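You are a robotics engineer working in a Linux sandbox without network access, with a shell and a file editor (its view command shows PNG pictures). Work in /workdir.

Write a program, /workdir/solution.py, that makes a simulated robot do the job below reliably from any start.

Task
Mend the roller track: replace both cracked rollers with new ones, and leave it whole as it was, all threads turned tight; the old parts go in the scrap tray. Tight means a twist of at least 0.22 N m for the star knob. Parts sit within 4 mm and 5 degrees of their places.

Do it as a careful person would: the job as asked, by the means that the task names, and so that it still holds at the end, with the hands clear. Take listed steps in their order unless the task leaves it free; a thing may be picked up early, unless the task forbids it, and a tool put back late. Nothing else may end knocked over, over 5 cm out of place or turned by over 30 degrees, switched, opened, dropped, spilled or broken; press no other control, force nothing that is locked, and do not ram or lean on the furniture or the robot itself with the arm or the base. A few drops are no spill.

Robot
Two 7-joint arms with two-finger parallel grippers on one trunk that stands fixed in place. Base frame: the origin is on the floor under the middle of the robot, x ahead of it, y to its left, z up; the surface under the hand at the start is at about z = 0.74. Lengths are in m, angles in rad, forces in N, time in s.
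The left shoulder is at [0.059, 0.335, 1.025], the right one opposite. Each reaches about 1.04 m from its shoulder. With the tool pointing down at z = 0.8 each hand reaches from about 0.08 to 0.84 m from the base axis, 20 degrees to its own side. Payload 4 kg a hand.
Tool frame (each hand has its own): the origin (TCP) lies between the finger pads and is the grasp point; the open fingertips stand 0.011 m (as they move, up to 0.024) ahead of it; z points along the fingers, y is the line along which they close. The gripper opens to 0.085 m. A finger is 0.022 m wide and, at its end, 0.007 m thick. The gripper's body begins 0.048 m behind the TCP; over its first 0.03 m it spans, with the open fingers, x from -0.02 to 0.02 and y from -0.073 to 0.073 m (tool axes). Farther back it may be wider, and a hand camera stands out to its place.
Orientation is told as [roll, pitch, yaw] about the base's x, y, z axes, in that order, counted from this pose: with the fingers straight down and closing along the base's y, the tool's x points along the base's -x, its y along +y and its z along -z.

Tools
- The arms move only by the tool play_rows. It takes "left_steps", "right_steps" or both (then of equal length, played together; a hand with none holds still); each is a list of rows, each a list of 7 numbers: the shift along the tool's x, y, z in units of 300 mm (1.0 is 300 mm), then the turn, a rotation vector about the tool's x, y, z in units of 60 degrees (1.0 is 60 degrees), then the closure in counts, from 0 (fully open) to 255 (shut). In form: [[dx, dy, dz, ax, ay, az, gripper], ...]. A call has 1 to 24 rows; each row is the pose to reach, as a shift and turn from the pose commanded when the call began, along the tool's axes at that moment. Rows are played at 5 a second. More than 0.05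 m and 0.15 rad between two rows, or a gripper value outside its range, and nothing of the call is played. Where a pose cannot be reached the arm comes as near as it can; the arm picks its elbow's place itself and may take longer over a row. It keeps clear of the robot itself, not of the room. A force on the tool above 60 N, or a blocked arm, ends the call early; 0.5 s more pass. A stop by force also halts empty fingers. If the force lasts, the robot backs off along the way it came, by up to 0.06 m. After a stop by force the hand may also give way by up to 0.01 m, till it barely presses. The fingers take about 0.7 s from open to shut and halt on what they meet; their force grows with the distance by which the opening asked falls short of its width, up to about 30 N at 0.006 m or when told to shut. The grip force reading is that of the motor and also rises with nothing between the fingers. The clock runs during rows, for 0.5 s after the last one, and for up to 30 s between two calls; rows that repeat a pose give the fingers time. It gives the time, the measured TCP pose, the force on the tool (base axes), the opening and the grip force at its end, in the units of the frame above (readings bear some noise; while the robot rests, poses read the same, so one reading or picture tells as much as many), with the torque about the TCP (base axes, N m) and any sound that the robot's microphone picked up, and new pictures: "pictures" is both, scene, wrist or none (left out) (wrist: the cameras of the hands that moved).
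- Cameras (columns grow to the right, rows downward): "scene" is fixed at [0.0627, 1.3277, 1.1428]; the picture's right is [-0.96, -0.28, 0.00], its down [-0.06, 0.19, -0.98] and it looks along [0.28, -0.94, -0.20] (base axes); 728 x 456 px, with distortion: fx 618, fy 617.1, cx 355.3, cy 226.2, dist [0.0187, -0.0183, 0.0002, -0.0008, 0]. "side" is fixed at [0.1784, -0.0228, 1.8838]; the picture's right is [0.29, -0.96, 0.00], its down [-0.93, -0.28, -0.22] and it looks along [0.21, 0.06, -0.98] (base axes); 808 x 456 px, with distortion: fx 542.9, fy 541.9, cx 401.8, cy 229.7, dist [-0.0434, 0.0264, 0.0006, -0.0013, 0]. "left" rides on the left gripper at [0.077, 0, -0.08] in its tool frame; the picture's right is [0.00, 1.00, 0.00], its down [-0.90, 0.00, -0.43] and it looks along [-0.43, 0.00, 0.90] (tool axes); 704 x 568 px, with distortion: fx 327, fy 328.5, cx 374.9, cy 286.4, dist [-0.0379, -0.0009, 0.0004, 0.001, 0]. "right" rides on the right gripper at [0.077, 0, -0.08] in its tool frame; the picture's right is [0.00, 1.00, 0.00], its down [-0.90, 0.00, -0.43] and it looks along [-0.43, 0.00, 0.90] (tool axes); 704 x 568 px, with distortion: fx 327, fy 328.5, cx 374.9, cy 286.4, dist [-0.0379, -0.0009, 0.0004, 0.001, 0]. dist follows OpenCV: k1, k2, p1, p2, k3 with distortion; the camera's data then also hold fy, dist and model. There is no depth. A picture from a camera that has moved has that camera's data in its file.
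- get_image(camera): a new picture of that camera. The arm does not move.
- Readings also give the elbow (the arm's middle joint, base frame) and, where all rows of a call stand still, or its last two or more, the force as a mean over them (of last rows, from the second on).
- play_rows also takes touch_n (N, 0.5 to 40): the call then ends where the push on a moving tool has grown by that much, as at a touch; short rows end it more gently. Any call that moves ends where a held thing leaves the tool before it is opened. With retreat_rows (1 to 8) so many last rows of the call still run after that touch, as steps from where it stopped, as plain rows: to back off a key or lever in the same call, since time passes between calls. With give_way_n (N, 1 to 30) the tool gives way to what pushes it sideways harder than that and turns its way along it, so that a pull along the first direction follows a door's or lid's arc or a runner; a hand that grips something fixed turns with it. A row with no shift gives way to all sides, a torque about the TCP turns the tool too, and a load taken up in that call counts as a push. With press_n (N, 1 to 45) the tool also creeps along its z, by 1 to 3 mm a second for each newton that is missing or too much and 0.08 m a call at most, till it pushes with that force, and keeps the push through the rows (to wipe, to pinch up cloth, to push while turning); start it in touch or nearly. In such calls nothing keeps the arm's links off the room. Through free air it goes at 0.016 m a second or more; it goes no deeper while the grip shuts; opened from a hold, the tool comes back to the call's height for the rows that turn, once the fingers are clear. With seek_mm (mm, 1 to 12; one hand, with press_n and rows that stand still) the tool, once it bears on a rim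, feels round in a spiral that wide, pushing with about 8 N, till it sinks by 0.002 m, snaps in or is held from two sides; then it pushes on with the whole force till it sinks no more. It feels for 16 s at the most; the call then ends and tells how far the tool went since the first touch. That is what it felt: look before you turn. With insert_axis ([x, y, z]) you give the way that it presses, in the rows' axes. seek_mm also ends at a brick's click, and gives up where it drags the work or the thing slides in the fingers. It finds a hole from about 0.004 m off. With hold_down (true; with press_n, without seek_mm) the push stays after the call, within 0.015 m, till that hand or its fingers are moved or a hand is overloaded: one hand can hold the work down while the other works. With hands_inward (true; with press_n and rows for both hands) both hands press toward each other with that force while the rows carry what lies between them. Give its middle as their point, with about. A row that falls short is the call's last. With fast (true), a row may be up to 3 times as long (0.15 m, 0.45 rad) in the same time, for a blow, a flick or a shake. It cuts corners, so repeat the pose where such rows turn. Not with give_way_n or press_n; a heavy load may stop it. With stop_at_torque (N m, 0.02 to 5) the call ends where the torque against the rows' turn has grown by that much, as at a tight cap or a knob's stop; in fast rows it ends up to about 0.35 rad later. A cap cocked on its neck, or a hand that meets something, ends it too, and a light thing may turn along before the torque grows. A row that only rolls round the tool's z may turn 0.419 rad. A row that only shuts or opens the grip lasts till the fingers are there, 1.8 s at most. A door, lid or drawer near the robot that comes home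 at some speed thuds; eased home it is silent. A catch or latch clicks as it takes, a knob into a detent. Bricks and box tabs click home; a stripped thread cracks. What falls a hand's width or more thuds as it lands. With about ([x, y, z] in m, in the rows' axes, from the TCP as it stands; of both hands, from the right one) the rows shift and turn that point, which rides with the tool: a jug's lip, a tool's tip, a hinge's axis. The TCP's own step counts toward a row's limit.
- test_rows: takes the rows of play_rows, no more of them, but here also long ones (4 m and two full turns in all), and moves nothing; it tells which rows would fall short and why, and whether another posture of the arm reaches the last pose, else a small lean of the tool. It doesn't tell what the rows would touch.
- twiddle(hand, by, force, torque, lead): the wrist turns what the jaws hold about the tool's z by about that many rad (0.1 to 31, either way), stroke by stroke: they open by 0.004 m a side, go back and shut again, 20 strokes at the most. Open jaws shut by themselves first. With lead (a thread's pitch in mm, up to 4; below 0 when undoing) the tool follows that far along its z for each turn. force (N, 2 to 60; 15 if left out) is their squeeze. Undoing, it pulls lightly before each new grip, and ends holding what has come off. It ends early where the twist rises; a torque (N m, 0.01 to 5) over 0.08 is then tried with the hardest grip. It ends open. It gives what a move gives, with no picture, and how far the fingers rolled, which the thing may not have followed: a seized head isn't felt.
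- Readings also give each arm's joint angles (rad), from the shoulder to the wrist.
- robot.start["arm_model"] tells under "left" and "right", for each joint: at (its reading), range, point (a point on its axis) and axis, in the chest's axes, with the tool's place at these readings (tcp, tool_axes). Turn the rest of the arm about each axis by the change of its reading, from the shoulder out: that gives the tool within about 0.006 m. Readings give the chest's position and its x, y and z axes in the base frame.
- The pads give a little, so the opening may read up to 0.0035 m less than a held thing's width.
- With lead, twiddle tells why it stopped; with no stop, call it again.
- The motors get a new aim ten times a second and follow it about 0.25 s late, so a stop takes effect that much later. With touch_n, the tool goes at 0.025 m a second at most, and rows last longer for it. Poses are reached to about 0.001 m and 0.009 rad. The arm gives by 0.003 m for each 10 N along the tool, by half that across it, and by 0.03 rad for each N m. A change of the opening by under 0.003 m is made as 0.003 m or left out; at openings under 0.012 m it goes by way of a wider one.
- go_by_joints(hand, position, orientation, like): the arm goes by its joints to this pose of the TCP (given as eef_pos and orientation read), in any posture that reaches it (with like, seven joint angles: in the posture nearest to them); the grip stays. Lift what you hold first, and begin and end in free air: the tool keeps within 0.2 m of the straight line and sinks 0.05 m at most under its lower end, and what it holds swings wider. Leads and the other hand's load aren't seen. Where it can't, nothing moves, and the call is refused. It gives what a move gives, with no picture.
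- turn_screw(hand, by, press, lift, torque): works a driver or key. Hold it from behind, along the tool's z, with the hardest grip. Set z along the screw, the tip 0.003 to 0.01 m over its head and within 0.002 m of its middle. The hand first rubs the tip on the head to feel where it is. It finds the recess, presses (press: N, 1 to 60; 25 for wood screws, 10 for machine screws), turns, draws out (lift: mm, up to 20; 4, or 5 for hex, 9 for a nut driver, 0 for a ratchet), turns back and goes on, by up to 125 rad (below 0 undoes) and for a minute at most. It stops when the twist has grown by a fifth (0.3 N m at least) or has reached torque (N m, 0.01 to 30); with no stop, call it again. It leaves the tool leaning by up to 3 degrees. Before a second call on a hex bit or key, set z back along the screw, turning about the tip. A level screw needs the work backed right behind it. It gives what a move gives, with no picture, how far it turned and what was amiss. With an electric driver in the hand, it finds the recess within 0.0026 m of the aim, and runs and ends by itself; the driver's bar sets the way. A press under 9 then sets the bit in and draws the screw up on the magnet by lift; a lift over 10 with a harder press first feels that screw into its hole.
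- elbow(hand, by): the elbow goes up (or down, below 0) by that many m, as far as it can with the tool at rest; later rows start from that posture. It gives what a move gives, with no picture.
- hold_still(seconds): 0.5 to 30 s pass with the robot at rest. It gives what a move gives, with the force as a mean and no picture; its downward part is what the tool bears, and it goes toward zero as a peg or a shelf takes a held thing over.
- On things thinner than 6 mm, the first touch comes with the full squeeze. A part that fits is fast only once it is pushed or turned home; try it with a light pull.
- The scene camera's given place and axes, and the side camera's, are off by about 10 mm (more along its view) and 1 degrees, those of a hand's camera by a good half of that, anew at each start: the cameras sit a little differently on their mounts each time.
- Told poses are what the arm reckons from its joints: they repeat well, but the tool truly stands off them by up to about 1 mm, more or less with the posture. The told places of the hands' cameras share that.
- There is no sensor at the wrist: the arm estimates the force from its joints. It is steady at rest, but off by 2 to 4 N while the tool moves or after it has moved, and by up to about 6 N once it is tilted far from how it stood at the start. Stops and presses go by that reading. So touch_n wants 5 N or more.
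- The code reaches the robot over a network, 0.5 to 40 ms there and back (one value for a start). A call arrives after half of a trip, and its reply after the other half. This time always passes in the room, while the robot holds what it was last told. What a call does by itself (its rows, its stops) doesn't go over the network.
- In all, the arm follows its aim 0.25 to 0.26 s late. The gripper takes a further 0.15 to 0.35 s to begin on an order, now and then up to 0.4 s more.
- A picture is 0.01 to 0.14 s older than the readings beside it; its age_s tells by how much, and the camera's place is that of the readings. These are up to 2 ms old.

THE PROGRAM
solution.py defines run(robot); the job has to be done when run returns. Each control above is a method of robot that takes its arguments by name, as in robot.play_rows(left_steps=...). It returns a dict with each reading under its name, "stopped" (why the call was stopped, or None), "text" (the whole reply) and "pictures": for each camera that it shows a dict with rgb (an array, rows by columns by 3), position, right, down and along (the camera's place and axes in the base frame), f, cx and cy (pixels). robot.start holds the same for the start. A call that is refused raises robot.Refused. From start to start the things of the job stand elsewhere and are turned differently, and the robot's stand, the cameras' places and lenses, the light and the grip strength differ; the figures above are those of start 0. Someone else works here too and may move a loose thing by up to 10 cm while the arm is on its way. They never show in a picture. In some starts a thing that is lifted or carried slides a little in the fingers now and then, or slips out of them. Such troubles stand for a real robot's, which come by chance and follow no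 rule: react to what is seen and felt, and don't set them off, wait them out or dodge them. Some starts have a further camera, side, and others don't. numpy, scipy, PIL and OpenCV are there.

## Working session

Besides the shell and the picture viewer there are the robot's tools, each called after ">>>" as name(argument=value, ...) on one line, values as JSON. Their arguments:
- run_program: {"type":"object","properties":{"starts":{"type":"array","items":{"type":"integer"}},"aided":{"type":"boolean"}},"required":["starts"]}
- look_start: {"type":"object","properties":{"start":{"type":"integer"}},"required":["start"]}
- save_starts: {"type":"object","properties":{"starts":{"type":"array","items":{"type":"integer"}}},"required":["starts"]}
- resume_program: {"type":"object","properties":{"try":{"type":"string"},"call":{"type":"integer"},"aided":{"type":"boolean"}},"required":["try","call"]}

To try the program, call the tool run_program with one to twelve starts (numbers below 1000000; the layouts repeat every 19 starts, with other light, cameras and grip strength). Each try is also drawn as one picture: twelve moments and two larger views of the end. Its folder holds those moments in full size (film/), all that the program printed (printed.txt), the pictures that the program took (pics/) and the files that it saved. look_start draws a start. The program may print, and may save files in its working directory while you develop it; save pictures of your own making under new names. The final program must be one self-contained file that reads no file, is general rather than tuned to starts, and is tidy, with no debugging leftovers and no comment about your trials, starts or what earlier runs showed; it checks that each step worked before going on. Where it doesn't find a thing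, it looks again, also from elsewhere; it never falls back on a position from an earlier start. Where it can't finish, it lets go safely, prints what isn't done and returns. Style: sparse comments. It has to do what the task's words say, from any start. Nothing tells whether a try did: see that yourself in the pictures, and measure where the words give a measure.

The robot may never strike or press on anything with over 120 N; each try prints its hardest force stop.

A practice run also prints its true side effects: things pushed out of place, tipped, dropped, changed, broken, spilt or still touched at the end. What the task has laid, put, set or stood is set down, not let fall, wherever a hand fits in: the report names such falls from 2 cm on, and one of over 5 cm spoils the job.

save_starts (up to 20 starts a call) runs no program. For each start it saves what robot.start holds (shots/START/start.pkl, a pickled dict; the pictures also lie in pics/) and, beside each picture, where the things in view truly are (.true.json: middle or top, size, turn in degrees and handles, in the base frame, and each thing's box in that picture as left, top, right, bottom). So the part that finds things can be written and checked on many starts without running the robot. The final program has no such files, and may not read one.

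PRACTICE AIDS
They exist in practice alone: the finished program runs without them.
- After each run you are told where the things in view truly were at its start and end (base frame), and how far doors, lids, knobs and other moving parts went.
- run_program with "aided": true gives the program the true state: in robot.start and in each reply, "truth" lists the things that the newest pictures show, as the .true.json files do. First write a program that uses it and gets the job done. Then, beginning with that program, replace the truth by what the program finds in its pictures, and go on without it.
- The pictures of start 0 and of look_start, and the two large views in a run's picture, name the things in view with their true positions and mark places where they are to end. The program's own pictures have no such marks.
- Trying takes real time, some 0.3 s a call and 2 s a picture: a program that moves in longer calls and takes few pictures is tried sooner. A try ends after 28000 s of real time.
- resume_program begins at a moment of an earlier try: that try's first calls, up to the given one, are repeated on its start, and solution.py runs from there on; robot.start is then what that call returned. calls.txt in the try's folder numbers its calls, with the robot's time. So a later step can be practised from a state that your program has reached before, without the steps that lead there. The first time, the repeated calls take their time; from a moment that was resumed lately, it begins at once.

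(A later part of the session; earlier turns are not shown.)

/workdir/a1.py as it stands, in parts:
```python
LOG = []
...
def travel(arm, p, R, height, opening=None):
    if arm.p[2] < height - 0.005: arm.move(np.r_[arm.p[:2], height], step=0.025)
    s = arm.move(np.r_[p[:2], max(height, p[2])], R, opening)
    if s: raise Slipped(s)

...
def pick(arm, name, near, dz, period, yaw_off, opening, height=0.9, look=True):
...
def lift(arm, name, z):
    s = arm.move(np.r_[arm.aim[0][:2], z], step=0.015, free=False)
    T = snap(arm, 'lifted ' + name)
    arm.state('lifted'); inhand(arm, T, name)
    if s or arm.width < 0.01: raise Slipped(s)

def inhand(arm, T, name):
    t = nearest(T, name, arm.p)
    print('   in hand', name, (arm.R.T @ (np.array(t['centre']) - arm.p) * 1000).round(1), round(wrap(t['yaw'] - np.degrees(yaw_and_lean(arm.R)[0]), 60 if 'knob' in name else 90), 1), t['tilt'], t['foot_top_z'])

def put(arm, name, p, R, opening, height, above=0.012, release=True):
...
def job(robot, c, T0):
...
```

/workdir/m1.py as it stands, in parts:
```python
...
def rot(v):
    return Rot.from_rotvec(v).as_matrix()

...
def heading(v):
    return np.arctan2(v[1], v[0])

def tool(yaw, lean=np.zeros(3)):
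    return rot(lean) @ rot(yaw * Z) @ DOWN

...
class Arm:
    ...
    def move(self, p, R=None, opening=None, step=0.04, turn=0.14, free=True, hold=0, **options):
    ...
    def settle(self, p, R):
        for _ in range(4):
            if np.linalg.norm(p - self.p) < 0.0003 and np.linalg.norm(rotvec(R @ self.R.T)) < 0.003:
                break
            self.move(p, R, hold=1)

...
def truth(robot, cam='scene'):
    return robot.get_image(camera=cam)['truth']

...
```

>>> run_program(starts=[0,20,21,26], aided=true)

```text
start 0: the program crashed; ended at 10 s after 4 calls; force stops 0; side effects: none; picture: runs/010_start0/film.png
truly, at the start (base frame, m): roller middle [0.445, 0.11, 0.782], turned -90.0 degrees; roller middle [0.462, 0.444, 0.758], turned 135.0 degrees; roller middle [0.445, 0.006, 0.782], turned -90.0 degrees; roller middle [0.445, -0.046, 0.782], turned -90.0 degrees; roller middle [0.426, 0.294, 0.766], turned -115.0 degrees; roller middle [0.445, -0.15, 0.782], turned -90.0 degrees; guide rail middle [0.345, -0.02, 0.805], turned -90.0 degrees; guide rail middle [0.545, -0.02, 0.805], turned -90.0 degrees; star knob middle [0.345, -0.02, 0.832], turned -90.0 degrees; star knob middle [0.545, -0.02, 0.832], turned -90.0 degrees; cracked roller middle [0.445, 0.058, 0.782], turned -90.0 degrees; cracked roller middle [0.445, -0.098, 0.782], turned -90.0 degrees; track scrap top [0.445, -0.33, 0.744], turned -90.0 degrees; scrap tray middle [0.445, -0.33, 0.757], turned -90.0 degrees; roller cradle middle [0.44, 0.323, 0.756], turned -115.0 degrees
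truly, at the end (base frame, m): roller middle [0.445, 0.11, 0.782], turned -90.0 degrees; roller middle [0.462, 0.444, 0.758], turned 135.0 degrees; roller middle [0.445, 0.006, 0.782], turned -90.0 degrees; roller middle [0.445, -0.046, 0.782], turned -90.0 degrees; roller middle [0.426, 0.294, 0.766], turned -115.0 degrees; roller middle [0.445, -0.15, 0.782], turned -90.0 degrees; guide rail middle [0.345, -0.02, 0.805], turned -90.0 degrees; guide rail middle [0.545, -0.02, 0.805], turned -90.0 degrees; star knob middle [0.345, -0.02, 0.832], turned -90.0 degrees; star knob middle [0.545, -0.02, 0.832], turned -90.0 degrees; cracked roller middle [0.445, 0.058, 0.782], turned -90.0 degrees; cracked roller middle [0.445, -0.098, 0.782], turned -90.0 degrees; track scrap top [0.445, -0.33, 0.744], turned -90.0 degrees; roller cradle middle [0.44, 0.323, 0.756], turned -115.0 degrees; scrap tray middle [0.445, -0.33, 0.757], turned -90.0 degrees; leaflet middle [0.782, -0.059, 0.873], turned -96.0 degrees
Traceback (most recent call last):
  File "solution.py", line 257, in run
    job(robot, c, T0)
    ~~~^^^^^^^^^^^^^^
  File "solution.py", line 224, in job
    unscrew(A, c + [s * 0.1, 0, 0.846])
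    ~~~~~~~^^^^^^^^^^^^^^^^^^^^^^^^^^^^
  File "solution.py", line 188, in unscrew
    snap(A, 'knob on')
    ~~~~^^^^^^^^^^^^^^
  File "solution.py", line 126, in snap
    LOG.append(dict(side=arm.side, tag=tag, pic=r['pictures'][arm.side], p=arm.p, R=arm.R, w=arm.width, truth=r.get('truth'), t=r['time_s']))
                                                                                                                                ~^^^^^^^^^^
KeyError: 'time_s'

start 20: the program crashed; ended at 10 s after 4 calls; force stops 0; side effects: none; picture: runs/010_start20/film.png
truly, at the start (base frame, m): roller middle [0.395, 0.11, 0.782], turned -90.0 degrees; roller middle [0.39, 0.407, 0.755], turned 56.0 degrees; roller middle [0.395, 0.006, 0.782], turned -90.0 degrees; roller middle [0.395, -0.046, 0.782], turned -90.0 degrees; roller middle [0.376, 0.246, 0.766], turned -91.0 degrees; roller middle [0.395, -0.15, 0.782], turned -90.0 degrees; guide rail middle [0.295, -0.02, 0.805], turned -90.0 degrees; guide rail middle [0.495, -0.02, 0.805], turned -90.0 degrees; star knob middle [0.295, -0.02, 0.832], turned -90.0 degrees; star knob middle [0.495, -0.02, 0.832], turned -90.0 degrees; cracked roller middle [0.395, 0.058, 0.782], turned -90.0 degrees; cracked roller middle [0.395, -0.098, 0.782], turned -90.0 degrees; track scrap top [0.395, -0.33, 0.744], turned -90.0 degrees; roller cradle middle [0.377, 0.278, 0.756], turned -91.0 degrees; scrap tray middle [0.395, -0.33, 0.757], turned -90.0 degrees; leaflet middle [0.721, -0.104, 0.873], turned -80.0 degrees
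truly, at the end (base frame, m): roller middle [0.395, 0.11, 0.782], turned -90.0 degrees; roller middle [0.39, 0.407, 0.755], turned 56.0 degrees; roller middle [0.395, 0.006, 0.782], turned -90.0 degrees; roller middle [0.395, -0.046, 0.782], turned -90.0 degrees; roller middle [0.376, 0.246, 0.766], turned -91.0 degrees; roller middle [0.395, -0.15, 0.782], turned -90.0 degrees; guide rail middle [0.295, -0.02, 0.805], turned -90.0 degrees; guide rail middle [0.495, -0.02, 0.805], turned -90.0 degrees; star knob middle [0.295, -0.02, 0.832], turned -90.0 degrees; star knob middle [0.495, -0.02, 0.832], turned -90.0 degrees; cracked roller middle [0.395, 0.058, 0.782], turned -90.0 degrees; cracked roller middle [0.395, -0.098, 0.782], turned -90.0 degrees; track scrap top [0.395, -0.33, 0.744], turned -90.0 degrees; roller cradle middle [0.377, 0.278, 0.756], turned -91.0 degrees; scrap tray middle [0.395, -0.33, 0.757], turned -90.0 degrees; leaflet middle [0.721, -0.104, 0.873], turned -80.0 degrees
Traceback (most recent call last):
  File "solution.py", line 257, in run
    job(robot, c, T0)
    ~~~^^^^^^^^^^^^^^
  File "solution.py", line 224, in job
    unscrew(A, c + [s * 0.1, 0, 0.846])
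    ~~~~~~~^^^^^^^^^^^^^^^^^^^^^^^^^^^^
  File "solution.py", line 188, in unscrew
    snap(A, 'knob on')
    ~~~~^^^^^^^^^^^^^^
  File "solution.py", line 126, in snap
    LOG.append(dict(side=arm.side, tag=tag, pic=r['pictures'][arm.side], p=arm.p, R=arm.R, w=arm.width, truth=r.get('truth'), t=r['time_s']))
                                                                                                                                ~^^^^^^^^^^
KeyError: 'time_s'

start 21: the program crashed; ended at 10 s after 4 calls; force stops 0; side effects: none; picture: runs/010_start21/film.png
truly, at the start (base frame, m): roller middle [0.395, 0.16, 0.782], turned -90.0 degrees; roller middle [0.438, 0.429, 0.758], turned -40.0 degrees; roller middle [0.395, 0.056, 0.782], turned -90.0 degrees; roller middle [0.395, 0.004, 0.782], turned -90.0 degrees; roller middle [0.436, 0.237, 0.755], turned 83.0 degrees; roller middle [0.395, -0.1, 0.782], turned -90.0 degrees; guide rail middle [0.295, 0.03, 0.805], turned -90.0 degrees; guide rail middle [0.495, 0.03, 0.805], turned -90.0 degrees; star knob middle [0.295, 0.03, 0.832], turned -90.0 degrees; star knob middle [0.495, 0.03, 0.832], turned -90.0 degrees; cracked roller middle [0.395, 0.108, 0.782], turned -90.0 degrees; cracked roller middle [0.395, -0.048, 0.782], turned -90.0 degrees; track scrap top [0.395, -0.28, 0.744], turned -90.0 degrees; roller cradle middle [0.456, 0.318, 0.756], turned -93.0 degrees; leaflet middle [0.679, -0.032, 0.873], turned -99.0 degrees; scrap tray middle [0.395, -0.28, 0.757], turned -90.0 degrees
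truly, at the end (base frame, m): roller middle [0.395, 0.16, 0.782], turned -90.0 degrees; roller middle [0.438, 0.429, 0.758], turned -40.0 degrees; roller middle [0.395, 0.056, 0.782], turned -90.0 degrees; roller middle [0.395, 0.004, 0.782], turned -90.0 degrees; roller middle [0.436, 0.237, 0.755], turned 83.0 degrees; roller middle [0.395, -0.1, 0.782], turned -90.0 degrees; guide rail middle [0.295, 0.03, 0.805], turned -90.0 degrees; guide rail middle [0.495, 0.03, 0.805], turned -90.0 degrees; star knob middle [0.295, 0.03, 0.832], turned -90.0 degrees; star knob middle [0.495, 0.03, 0.832], turned -90.0 degrees; cracked roller middle [0.395, 0.108, 0.782], turned -90.0 degrees; cracked roller middle [0.395, -0.048, 0.782], turned -90.0 degrees; track scrap top [0.395, -0.28, 0.744], turned -90.0 degrees; roller cradle middle [0.456, 0.318, 0.756], turned -93.0 degrees; scrap tray middle [0.395, -0.28, 0.757], turned -90.0 degrees; leaflet middle [0.679, -0.032, 0.873], turned -99.0 degrees
Traceback (most recent call last):
  File "solution.py", line 257, in run
    job(robot, c, T0)
    ~~~^^^^^^^^^^^^^^
  File "solution.py", line 224, in job
    unscrew(A, c + [s * 0.1, 0, 0.846])
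    ~~~~~~~^^^^^^^^^^^^^^^^^^^^^^^^^^^^
  File "solution.py", line 188, in unscrew
    snap(A, 'knob on')
    ~~~~^^^^^^^^^^^^^^
  File "solution.py", line 126, in snap
    LOG.append(dict(side=arm.side, tag=tag, pic=r['pictures'][arm.side], p=arm.p, R=arm.R, w=arm.width, truth=r.get('truth'), t=r['time_s']))
                                                                                                                                ~^^^^^^^^^^
KeyError: 'time_s'

start 26: the program crashed; ended at 10 s after 4 calls; force stops 0; side effects: none; picture: runs/010_start26/film.png
truly, at the start (base frame, m): roller middle [0.395, 0.11, 0.782], turned -90.0 degrees; roller middle [0.437, 0.385, 0.758], turned 173.0 degrees; roller middle [0.395, 0.006, 0.782], turned -90.0 degrees; roller middle [0.395, -0.046, 0.782], turned -90.0 degrees; roller middle [0.388, 0.243, 0.766], turned -108.0 degrees; roller middle [0.395, -0.15, 0.782], turned -90.0 degrees; guide rail middle [0.295, -0.02, 0.805], turned -90.0 degrees; guide rail middle [0.495, -0.02, 0.805], turned -90.0 degrees; star knob middle [0.295, -0.02, 0.832], turned -90.0 degrees; star knob middle [0.495, -0.02, 0.832], turned -90.0 degrees; cracked roller middle [0.395, 0.058, 0.782], turned -90.0 degrees; cracked roller middle [0.395, -0.098, 0.782], turned -90.0 degrees; track scrap top [0.395, -0.33, 0.744], turned -90.0 degrees; leaflet middle [0.678, -0.114, 0.873], turned -82.0 degrees; roller cradle middle [0.398, 0.273, 0.756], turned -108.0 degrees; scrap tray middle [0.395, -0.33, 0.757], turned -90.0 degrees
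truly, at the end (base frame, m): roller middle [0.395, 0.11, 0.782], turned -90.0 degrees; roller middle [0.437, 0.385, 0.758], turned 173.0 degrees; roller middle [0.395, 0.006, 0.782], turned -90.0 degrees; roller middle [0.395, -0.046, 0.782], turned -90.0 degrees; roller middle [0.388, 0.243, 0.766], turned -108.0 degrees; roller middle [0.395, -0.15, 0.782], turned -90.0 degrees; guide rail middle [0.295, -0.02, 0.805], turned -90.0 degrees; guide rail middle [0.495, -0.02, 0.805], turned -90.0 degrees; star knob middle [0.295, -0.02, 0.832], turned -90.0 degrees; star knob middle [0.495, -0.02, 0.832], turned -90.0 degrees; cracked roller middle [0.395, 0.058, 0.782], turned -90.0 degrees; cracked roller middle [0.395, -0.098, 0.782], turned -90.0 degrees; track scrap top [0.395, -0.33, 0.744], turned -90.0 degrees; roller cradle middle [0.398, 0.273, 0.756], turned -108.0 degrees; scrap tray middle [0.395, -0.33, 0.757], turned -90.0 degrees; leaflet middle [0.678, -0.114, 0.873], turned -82.0 degrees
Traceback (most recent call last):
  File "solution.py", line 257, in run
    job(robot, c, T0)
    ~~~^^^^^^^^^^^^^^
  File "solution.py", line 224, in job
    unscrew(A, c + [s * 0.1, 0, 0.846])
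    ~~~~~~~^^^^^^^^^^^^^^^^^^^^^^^^^^^^
  File "solution.py", line 188, in unscrew
    snap(A, 'knob on')
    ~~~~^^^^^^^^^^^^^^
  File "solution.py", line 126, in snap
    LOG.append(dict(side=arm.side, tag=tag, pic=r['pictures'][arm.side], p=arm.p, R=arm.R, w=arm.width, truth=r.get('truth'), t=r['time_s']))
                                                                                                                                ~^^^^^^^^^^
KeyError: 'time_s'
```

```bash
cd /workdir && sed -i "s/t=r\['time_s'\]))/t=arm.r['time_s']))/" a1.py && cat > ex8.py <<'E'

def run(robot):
    import sys
    sys.stdout = open('log.txt', 'w', buffering=1)
    np.set_printoptions(suppress=True, linewidth=220)
    T0 = robot.start['truth']
    c = np.mean([t['centre'] for t in T0 if t['name'] == 'guide rail'], 0); c[2] = 0
    try:
        job(robot, c, T0)
    except Slipped as e:
        print('SLIPPED', e)
        for a in ('left', 'right'): robot.get_image(camera=a)
    finally:
        pickle.dump((c, LOG), open('log.pkl', 'wb'))
E
cat m1.py a1.py ex8.py > solution.py
```

```text
(no output)
```

>>> run_program(starts=[0], aided=true)

```text
start 0: the program ran to its end; ended at 680 s after 413 calls; force stops 0; side effects: none; picture: runs/011_start0/film.png
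truly, at the start (base frame, m): roller middle [0.445, 0.11, 0.782], turned -90.0 degrees; roller middle [0.462, 0.444, 0.758], turned 135.0 degrees; roller middle [0.445, 0.006, 0.782], turned -90.0 degrees; roller middle [0.445, -0.046, 0.782], turned -90.0 degrees; roller middle [0.426, 0.294, 0.766], turned -115.0 degrees; roller middle [0.445, -0.15, 0.782], turned -90.0 degrees; guide rail middle [0.345, -0.02, 0.805], turned -90.0 degrees; guide rail middle [0.545, -0.02, 0.805], turned -90.0 degrees; star knob middle [0.345, -0.02, 0.832], turned -90.0 degrees; star knob middle [0.545, -0.02, 0.832], turned -90.0 degrees; cracked roller middle [0.445, 0.058, 0.782], turned -90.0 degrees; cracked roller middle [0.445, -0.098, 0.782], turned -90.0 degrees; track scrap top [0.445, -0.33, 0.744], turned -90.0 degrees; scrap tray middle [0.445, -0.33, 0.757], turned -90.0 degrees; roller cradle middle [0.44, 0.323, 0.756], turned -115.0 degrees
truly, at the end (base frame, m): roller middle [0.445, 0.11, 0.782], turned -90.0 degrees; roller middle [0.446, -0.098, 0.782], turned 90.0 degrees; roller middle [0.445, 0.006, 0.782], turned -90.0 degrees; roller middle [0.445, -0.046, 0.782], turned -90.0 degrees; roller middle [0.444, 0.058, 0.782], turned -90.0 degrees; roller middle [0.445, -0.15, 0.782], turned -90.0 degrees; guide rail middle [0.345, -0.02, 0.805], turned -90.0 degrees; guide rail middle [0.545, -0.02, 0.805], turned -90.0 degrees; star knob middle [0.345, -0.02, 0.84], turned -102.0 degrees; star knob middle [0.545, -0.02, 0.832], turned -103.0 degrees; cracked roller middle [0.445, -0.308, 0.759], turned -90.0 degrees; cracked roller middle [0.445, -0.355, 0.759], turned -90.0 degrees; track scrap top [0.445, -0.33, 0.744], turned -90.0 degrees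; scrap tray middle [0.445, -0.33, 0.757], turned -90.0 degrees; roller cradle middle [0.44, 0.323, 0.756], turned -115.0 degrees; end guide middle [0.38, 0.86, 0.795], turned -90.0 degrees
```

```bash
cd /workdir; cut -c1-150 runs/011_start0/log.txt | sed 's/ q .*//' 
```

```text
99 r off after 9: p [ 0.3446 -0.02    0.8565] err [-0.4  0.  -0. ] yaw -30.0 F [ 1.   0.5 -1.1] M [-0.4   0.1  -0.31] w 0.0355
100 r lifted: p [ 0.3442 -0.0203  0.89  ] err [-0.8 -0.3  0. ] yaw -30.0 F [ 0.3  0.9 -1.8] M [-0.19 -0.06 -0.24] w 0.0355
   in hand star knob [-0.5  0.6 13. ] 1.0 0 [0.862, 0.891]
   in hand star knob [-0.6  0.1 13.3] 0.7 0 [0.752, 0.781]
   ! 112.8 stopped in row 8 (right hand): the force on the tool changed by as much as was asked; the commanded pose now lies on the row's line, as far
   contact [ 0.1  1.1 -0.1] [ 0.4 -0.3  1.3]
   T put star knob [0.375, -0.574, 0.754] 82.0 0 [0.74, 0.769]
215 r off after 9: p [ 0.5455 -0.0204  0.8568] err [ 0.5 -0.4  0.3] yaw -30.1 F [ 2.3 -1.   2.7] M [-0.03 -0.03 -0.24] w 0.0352
217 r lifted: p [ 0.5453 -0.0204  0.8895] err [ 0.3 -0.4 -0.5] yaw -30.1 F [ 0.1  0.9 -1.4] M [-0.3  -0.01  0.06] w 0.0352
   in hand star knob [-1.8  0.3 13.5] 0.1 0 [0.862, 0.891]
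   in hand star knob [-1.2  0.4 13.4] 0.6 0 [0.751, 0.781]
   ! 230.0 stopped in row 8 (right hand): the force on the tool changed by as much as was asked; the commanded pose now lies on the row's line, as far
   contact [-0.1  0.5  0. ] [0.4 0.6 1.5]
   T put star knob [0.474, -0.574, 0.754] 90.0 0 [0.74, 0.769]
248 r picked guide rail: p [ 0.5447 -0.0198  0.8179] err [-0.3  0.2  0.4] yaw -90.2 F [0.9 0.3 0.7] M [-0.29  0.13 -0.2 ] w 0.0207
250 r lifted: p [ 0.5452 -0.0197  0.8703] err [0.2 0.3 0.3] yaw -90.2 F [ 0.9 -0.5 -1. ] M [ 0.04  0.16 -0.26] w 0.0207
   in hand guide rail [-0.3  0.7 12.3] 0.2 0 [0.844, 0.871]
   in hand guide rail [ 0.2  0.4 12.5] 0.2 1 [0.751, 0.778]
   ! 261.0 stopped in row 9 (right hand): the force on the tool changed by as much as was asked; the commanded pose now lies on the row's line, as far
   contact [0.4 0.2 0.1] [2.  0.2 1.8]
   T put guide rail [0.425, -0.51, 0.753] 180.0 0 [0.74, 0.766]
280 r picked guide rail: p [ 0.3449 -0.0198  0.8171] err [-0.1  0.2 -0.4] yaw -90.1 F [ 0.7 -0.5  0.4] M [-0.18  0.3  -0.2 ] w 0.0207
281 r lifted: p [ 0.345  -0.0196  0.8698] err [ 0.   0.4 -0.2] yaw -90.1 F [ 1.   1.6 -2.4] M [-0.34  0.03 -0.21] w 0.0207
   in hand guide rail [-0.5  0.  11.8] 0.1 0 [0.844, 0.871]
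   in hand guide rail [-0.5  0.2 12.7] -0.1 0 [0.752, 0.779]
   ! 293.1 stopped in row 9 (right hand): the force on the tool changed by as much as was asked; the commanded pose now lies on the row's line, as far
   contact [-0.1 -0.5 -0.3] [1.5 0.3 1.6]
   T put guide rail [0.425, -0.445, 0.753] 180.0 0 [0.74, 0.766]
310 r picked cracked roller: p [ 0.4449 -0.0982  0.7931] err [-0.1 -0.2 -0.9] yaw -179.8 F [1.4 1.1 1.1] M [-0.21 -0.07 -0.14] w 0.0292
312 r lifted: p [ 0.4453 -0.0988  0.8697] err [ 0.3 -0.8 -0.3] yaw -179.9 F [ 1.2  0.4 -2.6] M [-0.26  0.14 -0.05] w 0.0292
   in hand cracked roller [ 0.8  0.2 11.7] -0.1 0 [0.844, 0.873]
   in hand cracked roller [-0.2 -0.4 11.6] -0.2 0 [0.756, 0.787]
   ! 321.4 stopped in row 9 (right hand): the force on the tool changed by as much as was asked; the commanded pose now lies on the row's line, as far
   contact [ 0.4 -0.4 -0.3] [0.  0.2 0.5]
   T put cracked roller [0.445, -0.353, 0.759] -90.0 0 [0.744, 0.773]
338 r picked cracked roller: p [0.4447 0.0576 0.7942] err [-0.3 -0.4  0.2] yaw -180.0 F [-0.2  1.5 -1.1] M [-0.25  0.05 -0.03] w 0.0292
340 r lifted: p [0.4447 0.0572 0.8702] err [-0.3 -0.8  0.2] yaw -180.0 F [ 0.   0.7 -2.3] M [-0.3   0.08 -0.12] w 0.0292
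   in hand cracked roller [ 0.3  0.3 12.2] -0.0 0 [0.843, 0.873]
   in hand cracked roller [-0.1  0.2 12.7] -0.1 1 [0.755, 0.786]
   ! 352.0 stopped in row 9 (right hand): the force on the tool changed by as much as was asked; the commanded pose now lies on the row's line, as far
   contact [0.7 0.1 0.5] [ 1.7  0.5 -0.6]
   T put cracked roller [0.445, -0.308, 0.759] -90.0 0 [0.744, 0.773]
376 l picked roller: p [0.4622 0.444  0.7707] err [0.2 0.  0.7] yaw -135.4 F [-0.2 -0.3  2.2] M [-0.01  0.23 -0.06] w 0.0292
378 l lifted: p [0.4613 0.4439 0.8711] err [-0.7 -0.1  1.1] yaw -135.4 F [-0.9 -0.3 -2.2] M [ 0.09 -0.01 -0.12] w 0.0292
   in hand roller [-0.2 -0.3 13.1] 0.4 2 [0.84, 0.876]
   in hand roller [-0.2 -0.  13.5] 0.8 2 [0.788, 0.825]
   ! 391.1 stopped in row 15 (left hand): the force on the tool changed by as much as was asked; the commanded pose now lies on the row's line, as far
   contact [0.9 0.2 1.2] [-0.5 -1.4  0.2]
   T put roller [0.446, -0.098, 0.782] 90.0 0 [0.767, 0.797]
408 l picked roller: p [0.4265 0.2935 0.7781] err [ 0.5 -0.5  0.1] yaw 154.7 F [ 0.8 -0.7 -0.2] M [ 0.08  0.01 -0.01] w 0.0292
410 l lifted: p [0.4265 0.2936 0.8703] err [ 0.5 -0.4  0.3] yaw 154.7 F [ 0.3 -2.  -3.9] M [0.23 0.02 0.  ] w 0.0292
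   in hand roller [-0.6 -0.1 12.3] 0.3 0 [0.844, 0.873]
   in hand roller [-0.3 -0.  12.3] 0.0 1 [0.792, 0.822]
   ! 419.9 stopped in row 15 (left hand): the force on the tool changed by as much as was asked; the commanded pose now lies on the row's line, as far
   contact [-0.4  0.   0.1] [-0.4 -0.7  0.6]
   T put roller [0.444, 0.058, 0.782] -90.0 0 [0.767, 0.797]
441 r picked guide rail: p [ 0.425  -0.445   0.7657] err [0.  0.  0.2] yaw -180.0 F [0.4 1.3 0.4] M [-0.3   0.2  -0.03] w 0.0211
443 r lifted: p [ 0.4255 -0.4452  0.8699] err [ 0.5 -0.2 -0.1] yaw -180.0 F [ 2.   0.5 -2.2] M [-0.16  0.16 -0.21] w 0.0211
   in hand guide rail [-0.5  0.8 12.9] -0.0 0 [0.844, 0.87]
   in hand guide rail [-0.7  0.9 12.6] -0.1 0 [0.837, 0.864]
   ! 455.9 stopped in row 24 (right hand): the force on the tool changed by as much as was asked; the commanded pose now lies on the row's line, as fa
   contact [0.  0.1 0. ] [1.  2.1 1.6]
   T put guide rail [0.345, -0.02, 0.805] -90.0 0 [0.792, 0.818]
474 r picked guide rail: p [ 0.4253 -0.5097  0.7655] err [0.3 0.3 0. ] yaw -179.9 F [2.  0.3 0.6] M [-0.16  0.34 -0.04] w 0.0211
476 r lifted: p [ 0.425  -0.5099  0.8706] err [0.  0.1 0.6] yaw -179.8 F [ 1.1  0.6 -2.6] M [-0.09  0.34 -0.15] w 0.0211
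   in hand guide rail [-1.1  0.1 12.6] -0.2 0 [0.845, 0.871]
   in hand guide rail [-0.8  0.1 12.2] -0.1 0 [0.836, 0.865]
   ! 489.0 stopped in row 24 (right hand): the force on the tool changed by as much as was asked; the commanded pose now lies on the row's line, as fa
   contact [0.  0.8 0.1] [0.7 0.3 1.6]
   T put guide rail [0.545, -0.02, 0.805] -90.0 0 [0.792, 0.818]
510 r picked star knob: p [ 0.4736 -0.5742  0.7683] err [-0.4 -0.2  0.3] yaw 150.0 F [ 0.7  0.4 -0.4] M [-0.02  0.15  0.03] w 0.0352
512 r lifted: p [ 0.4728 -0.5738  0.8906] err [-1.2  0.2  0.6] yaw 150.1 F [ 2.1 -0.5 -0.1] M [-0.13  0.5  -0.08] w 0.0352
   in hand star knob [-0.7  0.6 13.6] -0.1 0 [0.862, 0.892]
   in hand star knob [-1.3  0.2 13.5] 0.5 1 [0.837, 0.866]
   ! 529.6 stopped in row 9 (right hand): the force on the tool changed by as much as was asked; the commanded pose now lies on the row's line, as far
   contact [-0.7  0.6  0.9] [1.3 1.8 0.7]
534 r stroke 0: p [ 0.5449 -0.0199  0.8529] err [ 0.6 -0.5  0. ] yaw 92.7 F [ 0.6 -1.3  0.1] M [ 0.09  0.1  -0.02] w 0.0352
   T  star knob [0.545, -0.02, 0.839] 33.0 0 [0.825, 0.854]
546 r stroke 1: p [ 0.545  -0.0195  0.8511] err [ 0.7 -0.1 -1. ] yaw 92.7 F [0.7 2.1 1.2] M [-0.15  0.12  0.02] w 0.0352
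   T  star knob [0.545, -0.02, 0.838] 153.0 0 [0.824, 0.853]
555 r stroke 2: p [ 0.5449 -0.0195  0.8501] err [ 0.6 -0.1 -1.1] yaw 92.6 F [ 2.  -1.8 -2.3] M [ 0.04  0.39 -0.05] w 0.0352
565 r stroke 3: p [ 0.5451 -0.0199  0.8502] err [ 0.8 -0.5 -0.2] yaw 92.4 F [1.1 0.1 0.1] M [-0.16  0.2  -0.08] w 0.0352
575 r stroke 4: p [ 0.545  -0.0196  0.8492] err [ 0.7 -0.2 -0.4] yaw 92.6 F [0.5 1.5 0. ] M [-0.33  0.01 -0.16] w 0.0352
585 r stroke 5: p [ 0.545  -0.0197  0.8479] err [ 0.7 -0.3 -0.8] yaw 92.5 F [ 2.2  0.4 -1.8] M [-0.35  0.2   0.04] w 0.0352
596 r stroke 6: p [ 0.545  -0.0199  0.8474] err [ 0.7 -0.5 -0.5] yaw 92.6 F [ 0.7 -0.1  0.8] M [-0.31  0.24  0.06] w 0.0352
606 r stroke 7: p [ 0.545  -0.0193  0.8458] err [ 0.7  0.1 -1.3] yaw 92.4 F [ 3.9 -0.8 -0.4] M [-0.23  0.14 -0.03] w 0.0352
620 r stroke 8: p [ 0.5447 -0.0199  0.8451] err [ 0.4 -0.5 -1.1] yaw 92.6 F [0.  0.3 0.7] M [-0.27 -0.25  0.08] w 0.0352
   ! 626.3 stopped in row 4 (right hand): the torque grew by the amount asked; the commanded pose is now the measured one False
626 r stroke 9: p [ 0.5443 -0.0197  0.845 ] err [0. 0. 0.] yaw -43.5 F [ 1.3  2.4 -0.1] M [-0.57  0.33 -0.58] w 0.0352
   T  star knob [0.545, -0.02, 0.832] -103.0 0 [0.818, 0.847]
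   MOVED star knob 0.09402127418834526 [ 0.289 -0.536  0.754]
653 r picked star knob: p [ 0.2887 -0.5369  0.7676] err [-0.3 -0.9 -0.4] yaw 140.0 F [ 0.  -0.4  0.5] M [ 0.03  0.01 -0.26] w 0.0352
655 r lifted: p [ 0.2892 -0.5361  0.8899] err [ 0.2 -0.1 -0.1] yaw 140.0 F [ 1.6 -1.1 -1.3] M [ 0.16  0.19 -0.1 ] w 0.0352
   in hand star knob [-0.2  0.  12.9] 0.0 0 [0.862, 0.891]
   in hand star knob [-0.7  0.2 13.6] 0.4 1 [0.837, 0.867]
   ! 670.1 stopped in row 9 (right hand): the force on the tool changed by as much as was asked; the commanded pose now lies on the row's line, as far
   contact [-0.4  0.   0.3] [ 1.5 -0.5  1.1]
   ! 671.5 stopped in row 3 (right hand): the torque grew by the amount asked; the commanded pose is now the measured one False
672 r stroke 0: p [ 0.3447 -0.0198  0.8532] err [0. 0. 0.] yaw -42.0 F [0.8 0.1 3.4] M [-0.23  0.15  0.04] w 0.0352
   T  star knob [0.345, -0.02, 0.84] -102.0 0 [0.825, 0.854]
   T  star knob [0.345, -0.02, 0.84] -102.0 0 [0.825, 0.854]
```

```bash
cd /workdir; awk '$2>380 && $2<393 || $2>446 && $2<457 || $2>520 && $2<531 || $2>664 && $2<673' runs/011_start0/calls.txt | tr '\n' ';'
```

```text
228 381.9 s play_rows;229 383.8 s play_rows;230 384.7 s play_rows;231 385.6 s play_rows;232 386.5 s play_rows;233 387.4 s play_rows;234 387.4 s get_image;235 391.1 s play_rows;236 392.0 s play_rows;285 446.5 s play_rows;286 447.5 s play_rows;287 448.4 s play_rows;288 449.3 s play_rows;289 450.2 s play_rows;290 450.2 s get_image;291 455.9 s play_rows;342 521.9 s play_rows;343 522.8 s play_rows;344 524.4 s play_rows;345 525.3 s play_rows;346 526.2 s play_rows;347 527.1 s play_rows;348 527.1 s get_image;349 529.6 s play_rows;400 664.2 s play_rows;401 665.1 s play_rows;402 666.0 s play_rows;403 666.9 s play_rows;404 667.8 s play_rows;405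 667.8 s get_image;406 670.1 s play_rows;407 671.5 s play_rows;408 671.5 s get_image;409 672.7 s play_rows;
```

```bash
cd /workdir && cat > ex9.py <<'E'

def probe(arm, name, p, R, above, offsets):
    for dx, dy, dyaw in offsets:
        q, Q = p + [dx / 1000, dy / 1000, 0], rot(np.radians(dyaw) * Z) @ R
        arm.move(q + above * Z, Q); arm.settle(q + above * Z, Q)
        arm.move(q - 0.004 * Z, Q, step=0.004, touch_n=6)
        print('probe', name, (dx, dy, dyaw), 'contact', ((arm.p - p) * 1000).round(1), arm.force, arm.moment)
        inhand(arm, truth(arm.robot, arm.side), name)
        arm.move(arm.p + 0.02 * Z, step=0.01)

def run(robot):
    import sys
    sys.stdout = open('log.txt', 'w', buffering=1)
    np.set_printoptions(suppress=True, linewidth=220)
    c = np.array([0.445, -0.02, 0])
    L, A = Arm(robot, 'left'), Arm(robot, 'right')
    A.opening = 0.037
    kp = {-1: c + [-0.07, -0.555, 0.754], 1: c + [0.03, -0.555, 0.754]}
    rp = {-1: c + [-0.02, -0.425, 0.753], 1: c + [-0.02, -0.49, 0.753]}
    p = c + [0, -1.5 * 0.052, 0.795]
    probe(L, 'roller', p, tool(np.pi), 0.025, [(0, 1.5, 0), (0, -3, 0), (0, 0, 1.5), (1, 0, 0), (-1, 0, 0), (2, 0, 0), (-2, 0, 0), (3, 0, 0), (-3, 0, 0), (0, 4.5, 0)])
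    put(L, 'roller', p, tool(np.pi), 0.04, 0.83, above=0.025)
    p, R = pick(L, 'roller', [0.426, 0.294, 0.766], 0.012, np.pi, np.radians(-25), 0.04)
    lift(L, 'roller', 0.87)
    put(L, 'roller', c + [0, 1.5 * 0.052, 0.782 + 0.012], tool(np.pi), 0.04, 0.87, above=0.025)
    travel(L, np.array([0.4, 0.5, 1.05]), tool(np.pi), 1.0)
    for s in (-1,):
        p, R = pick(A, 'guide rail', rp[s], 0.0125, np.pi, 0, 0.04)
        lift(A, 'guide rail', 0.87)
        p = c + [s * 0.1, 0, 0.805 + 0.0125]
        travel(A, p, tool(-np.pi / 2), 0.87)
        probe(A, 'guide rail', p, tool(-np.pi / 2), 0.043, [(1, 0, 0), (0, 1, 0), (0, 0, 0.7), (2, 0, 0), (0, -2, 0), (0, 0, 1.4), (-3, 0, 0), (0, 3, 0), (4, 0, 0), (0, -4, 0)])
        put(A, 'guide rail', p, tool(-np.pi / 2), 0.04, 0.87, above=0.045)
    p, R = pick(A, 'star knob', kp[1], 0.014, np.radians(60), 0, 0.055)
    lift(A, 'star knob', 0.89)
    p = c + [-0.1, 0, 0.853]
    R = tool(heading(p - A.shoulder) + np.pi)
    travel(A, p, R, 0.89)
    probe(A, 'star knob', p, R, 0.012, [(0, 0, 0), (1, 0, 0), (-1, 0, 0), (0, 2, 0), (0, -2, 0), (3, 0, 0), (-3, 0, 0), (0, 4, 0), (0, -4, 0), (5, 0, 0)])
    pickle.dump((c, LOG), open('log.pkl', 'wb'))
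E
cat m1.py a1.py ex9.py > solution.py
```

```text
(no output)
```

>>> resume_program(try="runs/011_start0", call=234, aided=true)

```text
start 0: the program ran to its end; ended at 703 s after 318 calls; force stops 0; side effects: track knob is still touched; picture: runs/012_start0/film.png
truly, at the start (base frame, m): roller middle [0.445, 0.11, 0.782], turned -90.0 degrees; roller middle [0.462, 0.444, 0.758], turned 135.0 degrees; roller middle [0.445, 0.006, 0.782], turned -90.0 degrees; roller middle [0.445, -0.046, 0.782], turned -90.0 degrees; roller middle [0.426, 0.294, 0.766], turned -115.0 degrees; roller middle [0.445, -0.15, 0.782], turned -90.0 degrees; guide rail middle [0.345, -0.02, 0.805], turned -90.0 degrees; guide rail middle [0.545, -0.02, 0.805], turned -90.0 degrees; star knob middle [0.345, -0.02, 0.832], turned -90.0 degrees; star knob middle [0.545, -0.02, 0.832], turned -90.0 degrees; cracked roller middle [0.445, 0.058, 0.782], turned -90.0 degrees; cracked roller middle [0.445, -0.098, 0.782], turned -90.0 degrees; track scrap top [0.445, -0.33, 0.744], turned -90.0 degrees; scrap tray middle [0.445, -0.33, 0.757], turned -90.0 degrees; roller cradle middle [0.44, 0.323, 0.756], turned -115.0 degrees
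truly, at the end (base frame, m): roller middle [0.445, 0.11, 0.782], turned -90.0 degrees; roller middle [0.445, -0.099, 0.782], turned 90.0 degrees; roller middle [0.445, 0.006, 0.782], turned -90.0 degrees; roller middle [0.445, -0.046, 0.782], turned -90.0 degrees; roller middle [0.445, 0.058, 0.782], turned -90.0 degrees; roller middle [0.445, -0.15, 0.782], turned -90.0 degrees; guide rail middle [0.345, -0.021, 0.805], turned -90.0 degrees; guide rail middle [0.425, -0.51, 0.753], turned 180.0 degrees; star knob middle [0.375, -0.574, 0.754], turned 82.0 degrees; star knob middle [0.35, -0.021, 0.864], turned 167.0 degrees; cracked roller middle [0.445, -0.308, 0.759], turned -90.0 degrees; cracked roller middle [0.445, -0.355, 0.759], turned -90.0 degrees; track scrap top [0.445, -0.33, 0.744], turned -90.0 degrees; scrap tray middle [0.445, -0.33, 0.757], turned -90.0 degrees; roller cradle middle [0.44, 0.323, 0.756], turned -115.0 degrees; leaflet middle [0.782, -0.059, 0.873], turned -96.0 degrees
```

```bash
cd /workdir; cut -c1-150 runs/012_start0/log.txt | sed 's/ q .*//' | grep -v '   ! ' 
```

```text
probe roller (0, 1.5, 0) contact [0.1 0.7 0.2] [ 0.1 -0.6  0.3] [-0.03 -0.02  0.09]
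   in hand roller [-0.3 -0.4 13.2] 0.1 1 [0.767, 0.797]
probe roller (0, -3, 0) contact [ 0.2 -2.8 11.9] [-0.9  0.7 -0.9] [ 0.01 -0.21  0.13]
   in hand roller [-0.3  0.2 12.9] -0.1 1 [0.779, 0.809]
probe roller (0, 0, 1.5) contact [0.6 0.1 0.1] [-0.7 -0.1  0.3] [ 0.02 -0.15 -0.19]
   in hand roller [-0.7  0.  13.1] -0.8 1 [0.767, 0.797]
probe roller (1, 0, 0) contact [ 1.8  0.  -0.1] [-1.4  1.3 -0.6] [-0.04 -0.35  0.17]
   in hand roller [-0.8  0.1 12.9] -0.0 0 [0.767, 0.797]
probe roller (-1, 0, 0) contact [-0.6 -0.3  0. ] [-2.1  0.6 -2. ] [-0.07 -0.41  0.08]
   in hand roller [-0.4 -0.3 13. ] -0.0 0 [0.767, 0.797]
probe roller (2, 0, 0) contact [ 2.5 -0.3 -0.1] [0.6 0.9 0.5] [-0.05  0.35  0.05]
   in hand roller [-0.5 -0.3 12.9] 0.0 0 [0.767, 0.797]
probe roller (-2, 0, 0) contact [-1.7 -0.2 -0.3] [-0.1 -0.1  0.4] [-0.02  0.07  0.17]
   in hand roller [-0.3 -0.2 12.7] 0.1 0 [0.767, 0.797]
probe roller (3, 0, 0) contact [ 2.8 -0.2 -0.3] [-0.1  0.4 -1. ] [-0.03 -0.13  0.09]
   in hand roller [-0.8 -0.2 12.7] -0.0 0 [0.767, 0.797]
probe roller (-3, 0, 0) contact [-3.  -0.3 21.5] [-0.2 -0.2 -2.6] [ 0.14 -0.08  0.02]
   in hand roller [-0.9 -0.3 12.5] 0.2 1 [0.787, 0.821]
probe roller (0, 4.5, 0) contact [ 0.5  2.6 11.5] [-2.5 -2.1 -1. ] [ 0.16 -0.5  -0.19]
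   in hand roller [-0.6 -0.4 12.5] 0.1 0 [0.779, 0.809]
   in hand roller [-0.9 -0.1 13.1] -0.0 1 [0.791, 0.823]
   contact [-0.1 -0.6 -0.1] [ 0.   0.1 -1.2]
   T put roller [0.445, -0.099, 0.782] 90.0 0 [0.767, 0.797]
485 l picked roller: p [0.4255 0.2934 0.7781] err [-0.5 -0.6  0.1] yaw 155.5 F [ 0.  -0.5 -1.9] M [ 0.07 -0.01  0.06] w 0.0292
487 l lifted: p [0.4259 0.2941 0.8703] err [-0.1  0.1  0.3] yaw 155.5 F [-0.3  0.5 -2.9] M [-0.03 -0.03  0.07] w 0.0292
   in hand roller [ 0.   0.1 12.3] -0.5 1 [0.843, 0.873]
   in hand roller [-0.1  0.5 12.5] -0.3 1 [0.792, 0.823]
   contact [0.1 0.6 0.7] [-1.5  0.3 -0.4]
   T put roller [0.445, 0.058, 0.782] -90.0 0 [0.767, 0.797]
518 r picked guide rail: p [ 0.4248 -0.445   0.7647] err [-0.2  0.  -0.8] yaw -179.9 F [ 1.1  0.  -0.7] M [-0.29  0.24 -0.06] w 0.0211
520 r lifted: p [ 0.4241 -0.4446  0.8698] err [-0.9  0.4 -0.2] yaw -179.9 F [ 1.1 -0.1 -2. ] M [-0.17  0.12 -0.26] w 0.0211
   in hand guide rail [-0.1  0.4 11.8] -0.1 0 [0.845, 0.871]
probe guide rail (1, 0, 0) contact [ 1.4  0.5 35. ] [ 0.7  0.8 -1.3] [-0.22  0.05 -0.05]
   in hand guide rail [-0.5  0.6 11.5] -0.3 0 [0.827, 0.854]
probe guide rail (0, 1, 0) contact [ 0.2  0.6 -0.9] [ 0.9 -0.4  1.2] [0.02 0.15 0.02]
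   in hand guide rail [-0.6  0.8 11.6] -0.2 0 [0.792, 0.818]
probe guide rail (0, 0, 0.7) contact [-0.4 -0.1 -0.9] [0.5 0.3 2.9] [-0.4   0.07  0.07]
   in hand guide rail [ 0.1  0.4 11.6] -0.6 0 [0.792, 0.818]
probe guide rail (2, 0, 0) contact [ 0.8  0.2 22.7] [ 0.2 -1.4 -0.7] [ 0.06  0.22 -0.14]
   in hand guide rail [-0.1  0.2 11.2] -0.3 1 [0.814, 0.843]
probe guide rail (0, -2, 0) contact [-0.1 -0.8 21. ] [ 1.1  1.8 -2.4] [ 0.13  0.24 -0.06]
   in hand guide rail [-0.2  0.1 11.5] -0.4 0 [0.813, 0.841]
probe guide rail (0, 0, 1.4) contact [0.  0.1 8.5] [ 2.3  0.1 -2.1] [-0.02  0.22 -0.05]
   in hand guide rail [-0.1  0.  12. ] -0.1 1 [0.799, 0.829]
probe guide rail (-3, 0, 0) contact [-1.8  0.6 34.7] [ 2.8 -0.2 -1.1] [-0.18 -0.06 -0.31]
   in hand guide rail [ 0.4 -0.2 11.2] -0.1 1 [0.825, 0.856]
probe guide rail (0, 3, 0) contact [-0.4  3.  36. ] [ 0.9  1.2 -0.5] [-0.4   0.07  0.07]
   in hand guide rail [-0.1  0.4 11.5] -0.1 0 [0.828, 0.856]
probe guide rail (4, 0, 0) contact [ 4.2 -0.2 36. ] [0.9 0.2 2.4] [-0.2   0.18  0.04]
   in hand guide rail [ 0.3 -0.2 11.5] -0.2 1 [0.826, 0.858]
probe guide rail (0, -4, 0) contact [ 1.2 -4.1 36. ] [0.6 0.6 2.9] [-0.39  0.17  0.01]
   in hand guide rail [ 0.2 -0.2 11.5] -0.2 1 [0.827, 0.858]
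   in hand guide rail [-0.3  0.1 11.7] -0.7 0 [0.838, 0.865]
   contact [-0.1 -0.4 -0.8] [ 0.9 -0.8  5.1]
   T put guide rail [0.345, -0.021, 0.805] -90.0 0 [0.792, 0.818]
627 r picked star knob: p [ 0.4742 -0.574   0.7682] err [0.2 0.  0.2] yaw 149.9 F [ 1.3 -0.2  0.9] M [-0.1   0.2  -0.09] w 0.0352
629 r lifted: p [ 0.4745 -0.5736  0.89  ] err [0.5 0.4 0. ] yaw 149.9 F [ 0.6  0.5 -3.1] M [-0.34  0.03 -0.16] w 0.0352
   in hand star knob [-0.2  0.6 14. ] 0.1 0 [0.862, 0.891]
probe star knob (0, 0, 0) contact [0.3 0.4 0.8] [1.8 0.1 1.7] [-0.36  0.32 -0.07]
   in hand star knob [-0.5  0.1 13.8] -0.3 0 [0.825, 0.855]
probe star knob (1, 0, 0) contact [0.1 0.5 0.7] [0.2 2.  0.5] [-0.24 -0.06 -0.07]
   in hand star knob [-0.4  0.3 13.7] -0.3 0 [0.825, 0.855]
probe star knob (-1, 0, 0) contact [0.1 0.4 1. ] [ 2.2  1.2 -2.8] [-0.06  0.1  -0.15]
   in hand star knob [-0.3  0.3 14. ] -0.3 0 [0.825, 0.855]
probe star knob (0, 2, 0) contact [0.3 0.5 1.2] [ 1.6 -2.6  2.6] [-0.13  0.27 -0.03]
   in hand star knob [-0.6  0.2 14.2] -0.2 0 [0.825, 0.855]
probe star knob (0, -2, 0) contact [ 0.7 -1.9  4.6] [1.2 0.  2. ] [-0.06  0.18  0.03]
   in hand star knob [-1.3  0.3 13.6] -0.5 0 [0.829, 0.858]
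probe star knob (3, 0, 0) contact [3.5 0.5 4.6] [1.6 0.7 0.9] [-0.21  0.25 -0.01]
   in hand star knob [-0.8 -0.1 13.6] -0.2 0 [0.829, 0.858]
probe star knob (-3, 0, 0) contact [-2.9  0.7  4.4] [0.2 0.  0.4] [-0.04  0.12 -0.08]
   in hand star knob [-0.5  0.5 13.4] -0.2 0 [0.829, 0.858]
probe star knob (0, 4, 0) contact [-0.2  4.6  4.5] [ 1.2 -1.6  1.2] [ 0.04  0.2  -0.23]
   in hand star knob [-0.3  0.6 14.5] -0.2 0 [0.829, 0.858]
probe star knob (0, -4, 0) contact [-0.3 -3.7  4.5] [ 1.  -0.8  2.2] [ 0.02  0.09 -0.22]
   in hand star knob [-0.7 -0.3 13.5] 0.4 0 [0.829, 0.858]
probe star knob (5, 0, 0) contact [ 5.2 -0.5  4.2] [1.5 1.1 1.8] [-0.23  0.19 -0.03]
   in hand star knob [-0.4  0.2 13.2] 0.4 1 [0.829, 0.858]
```

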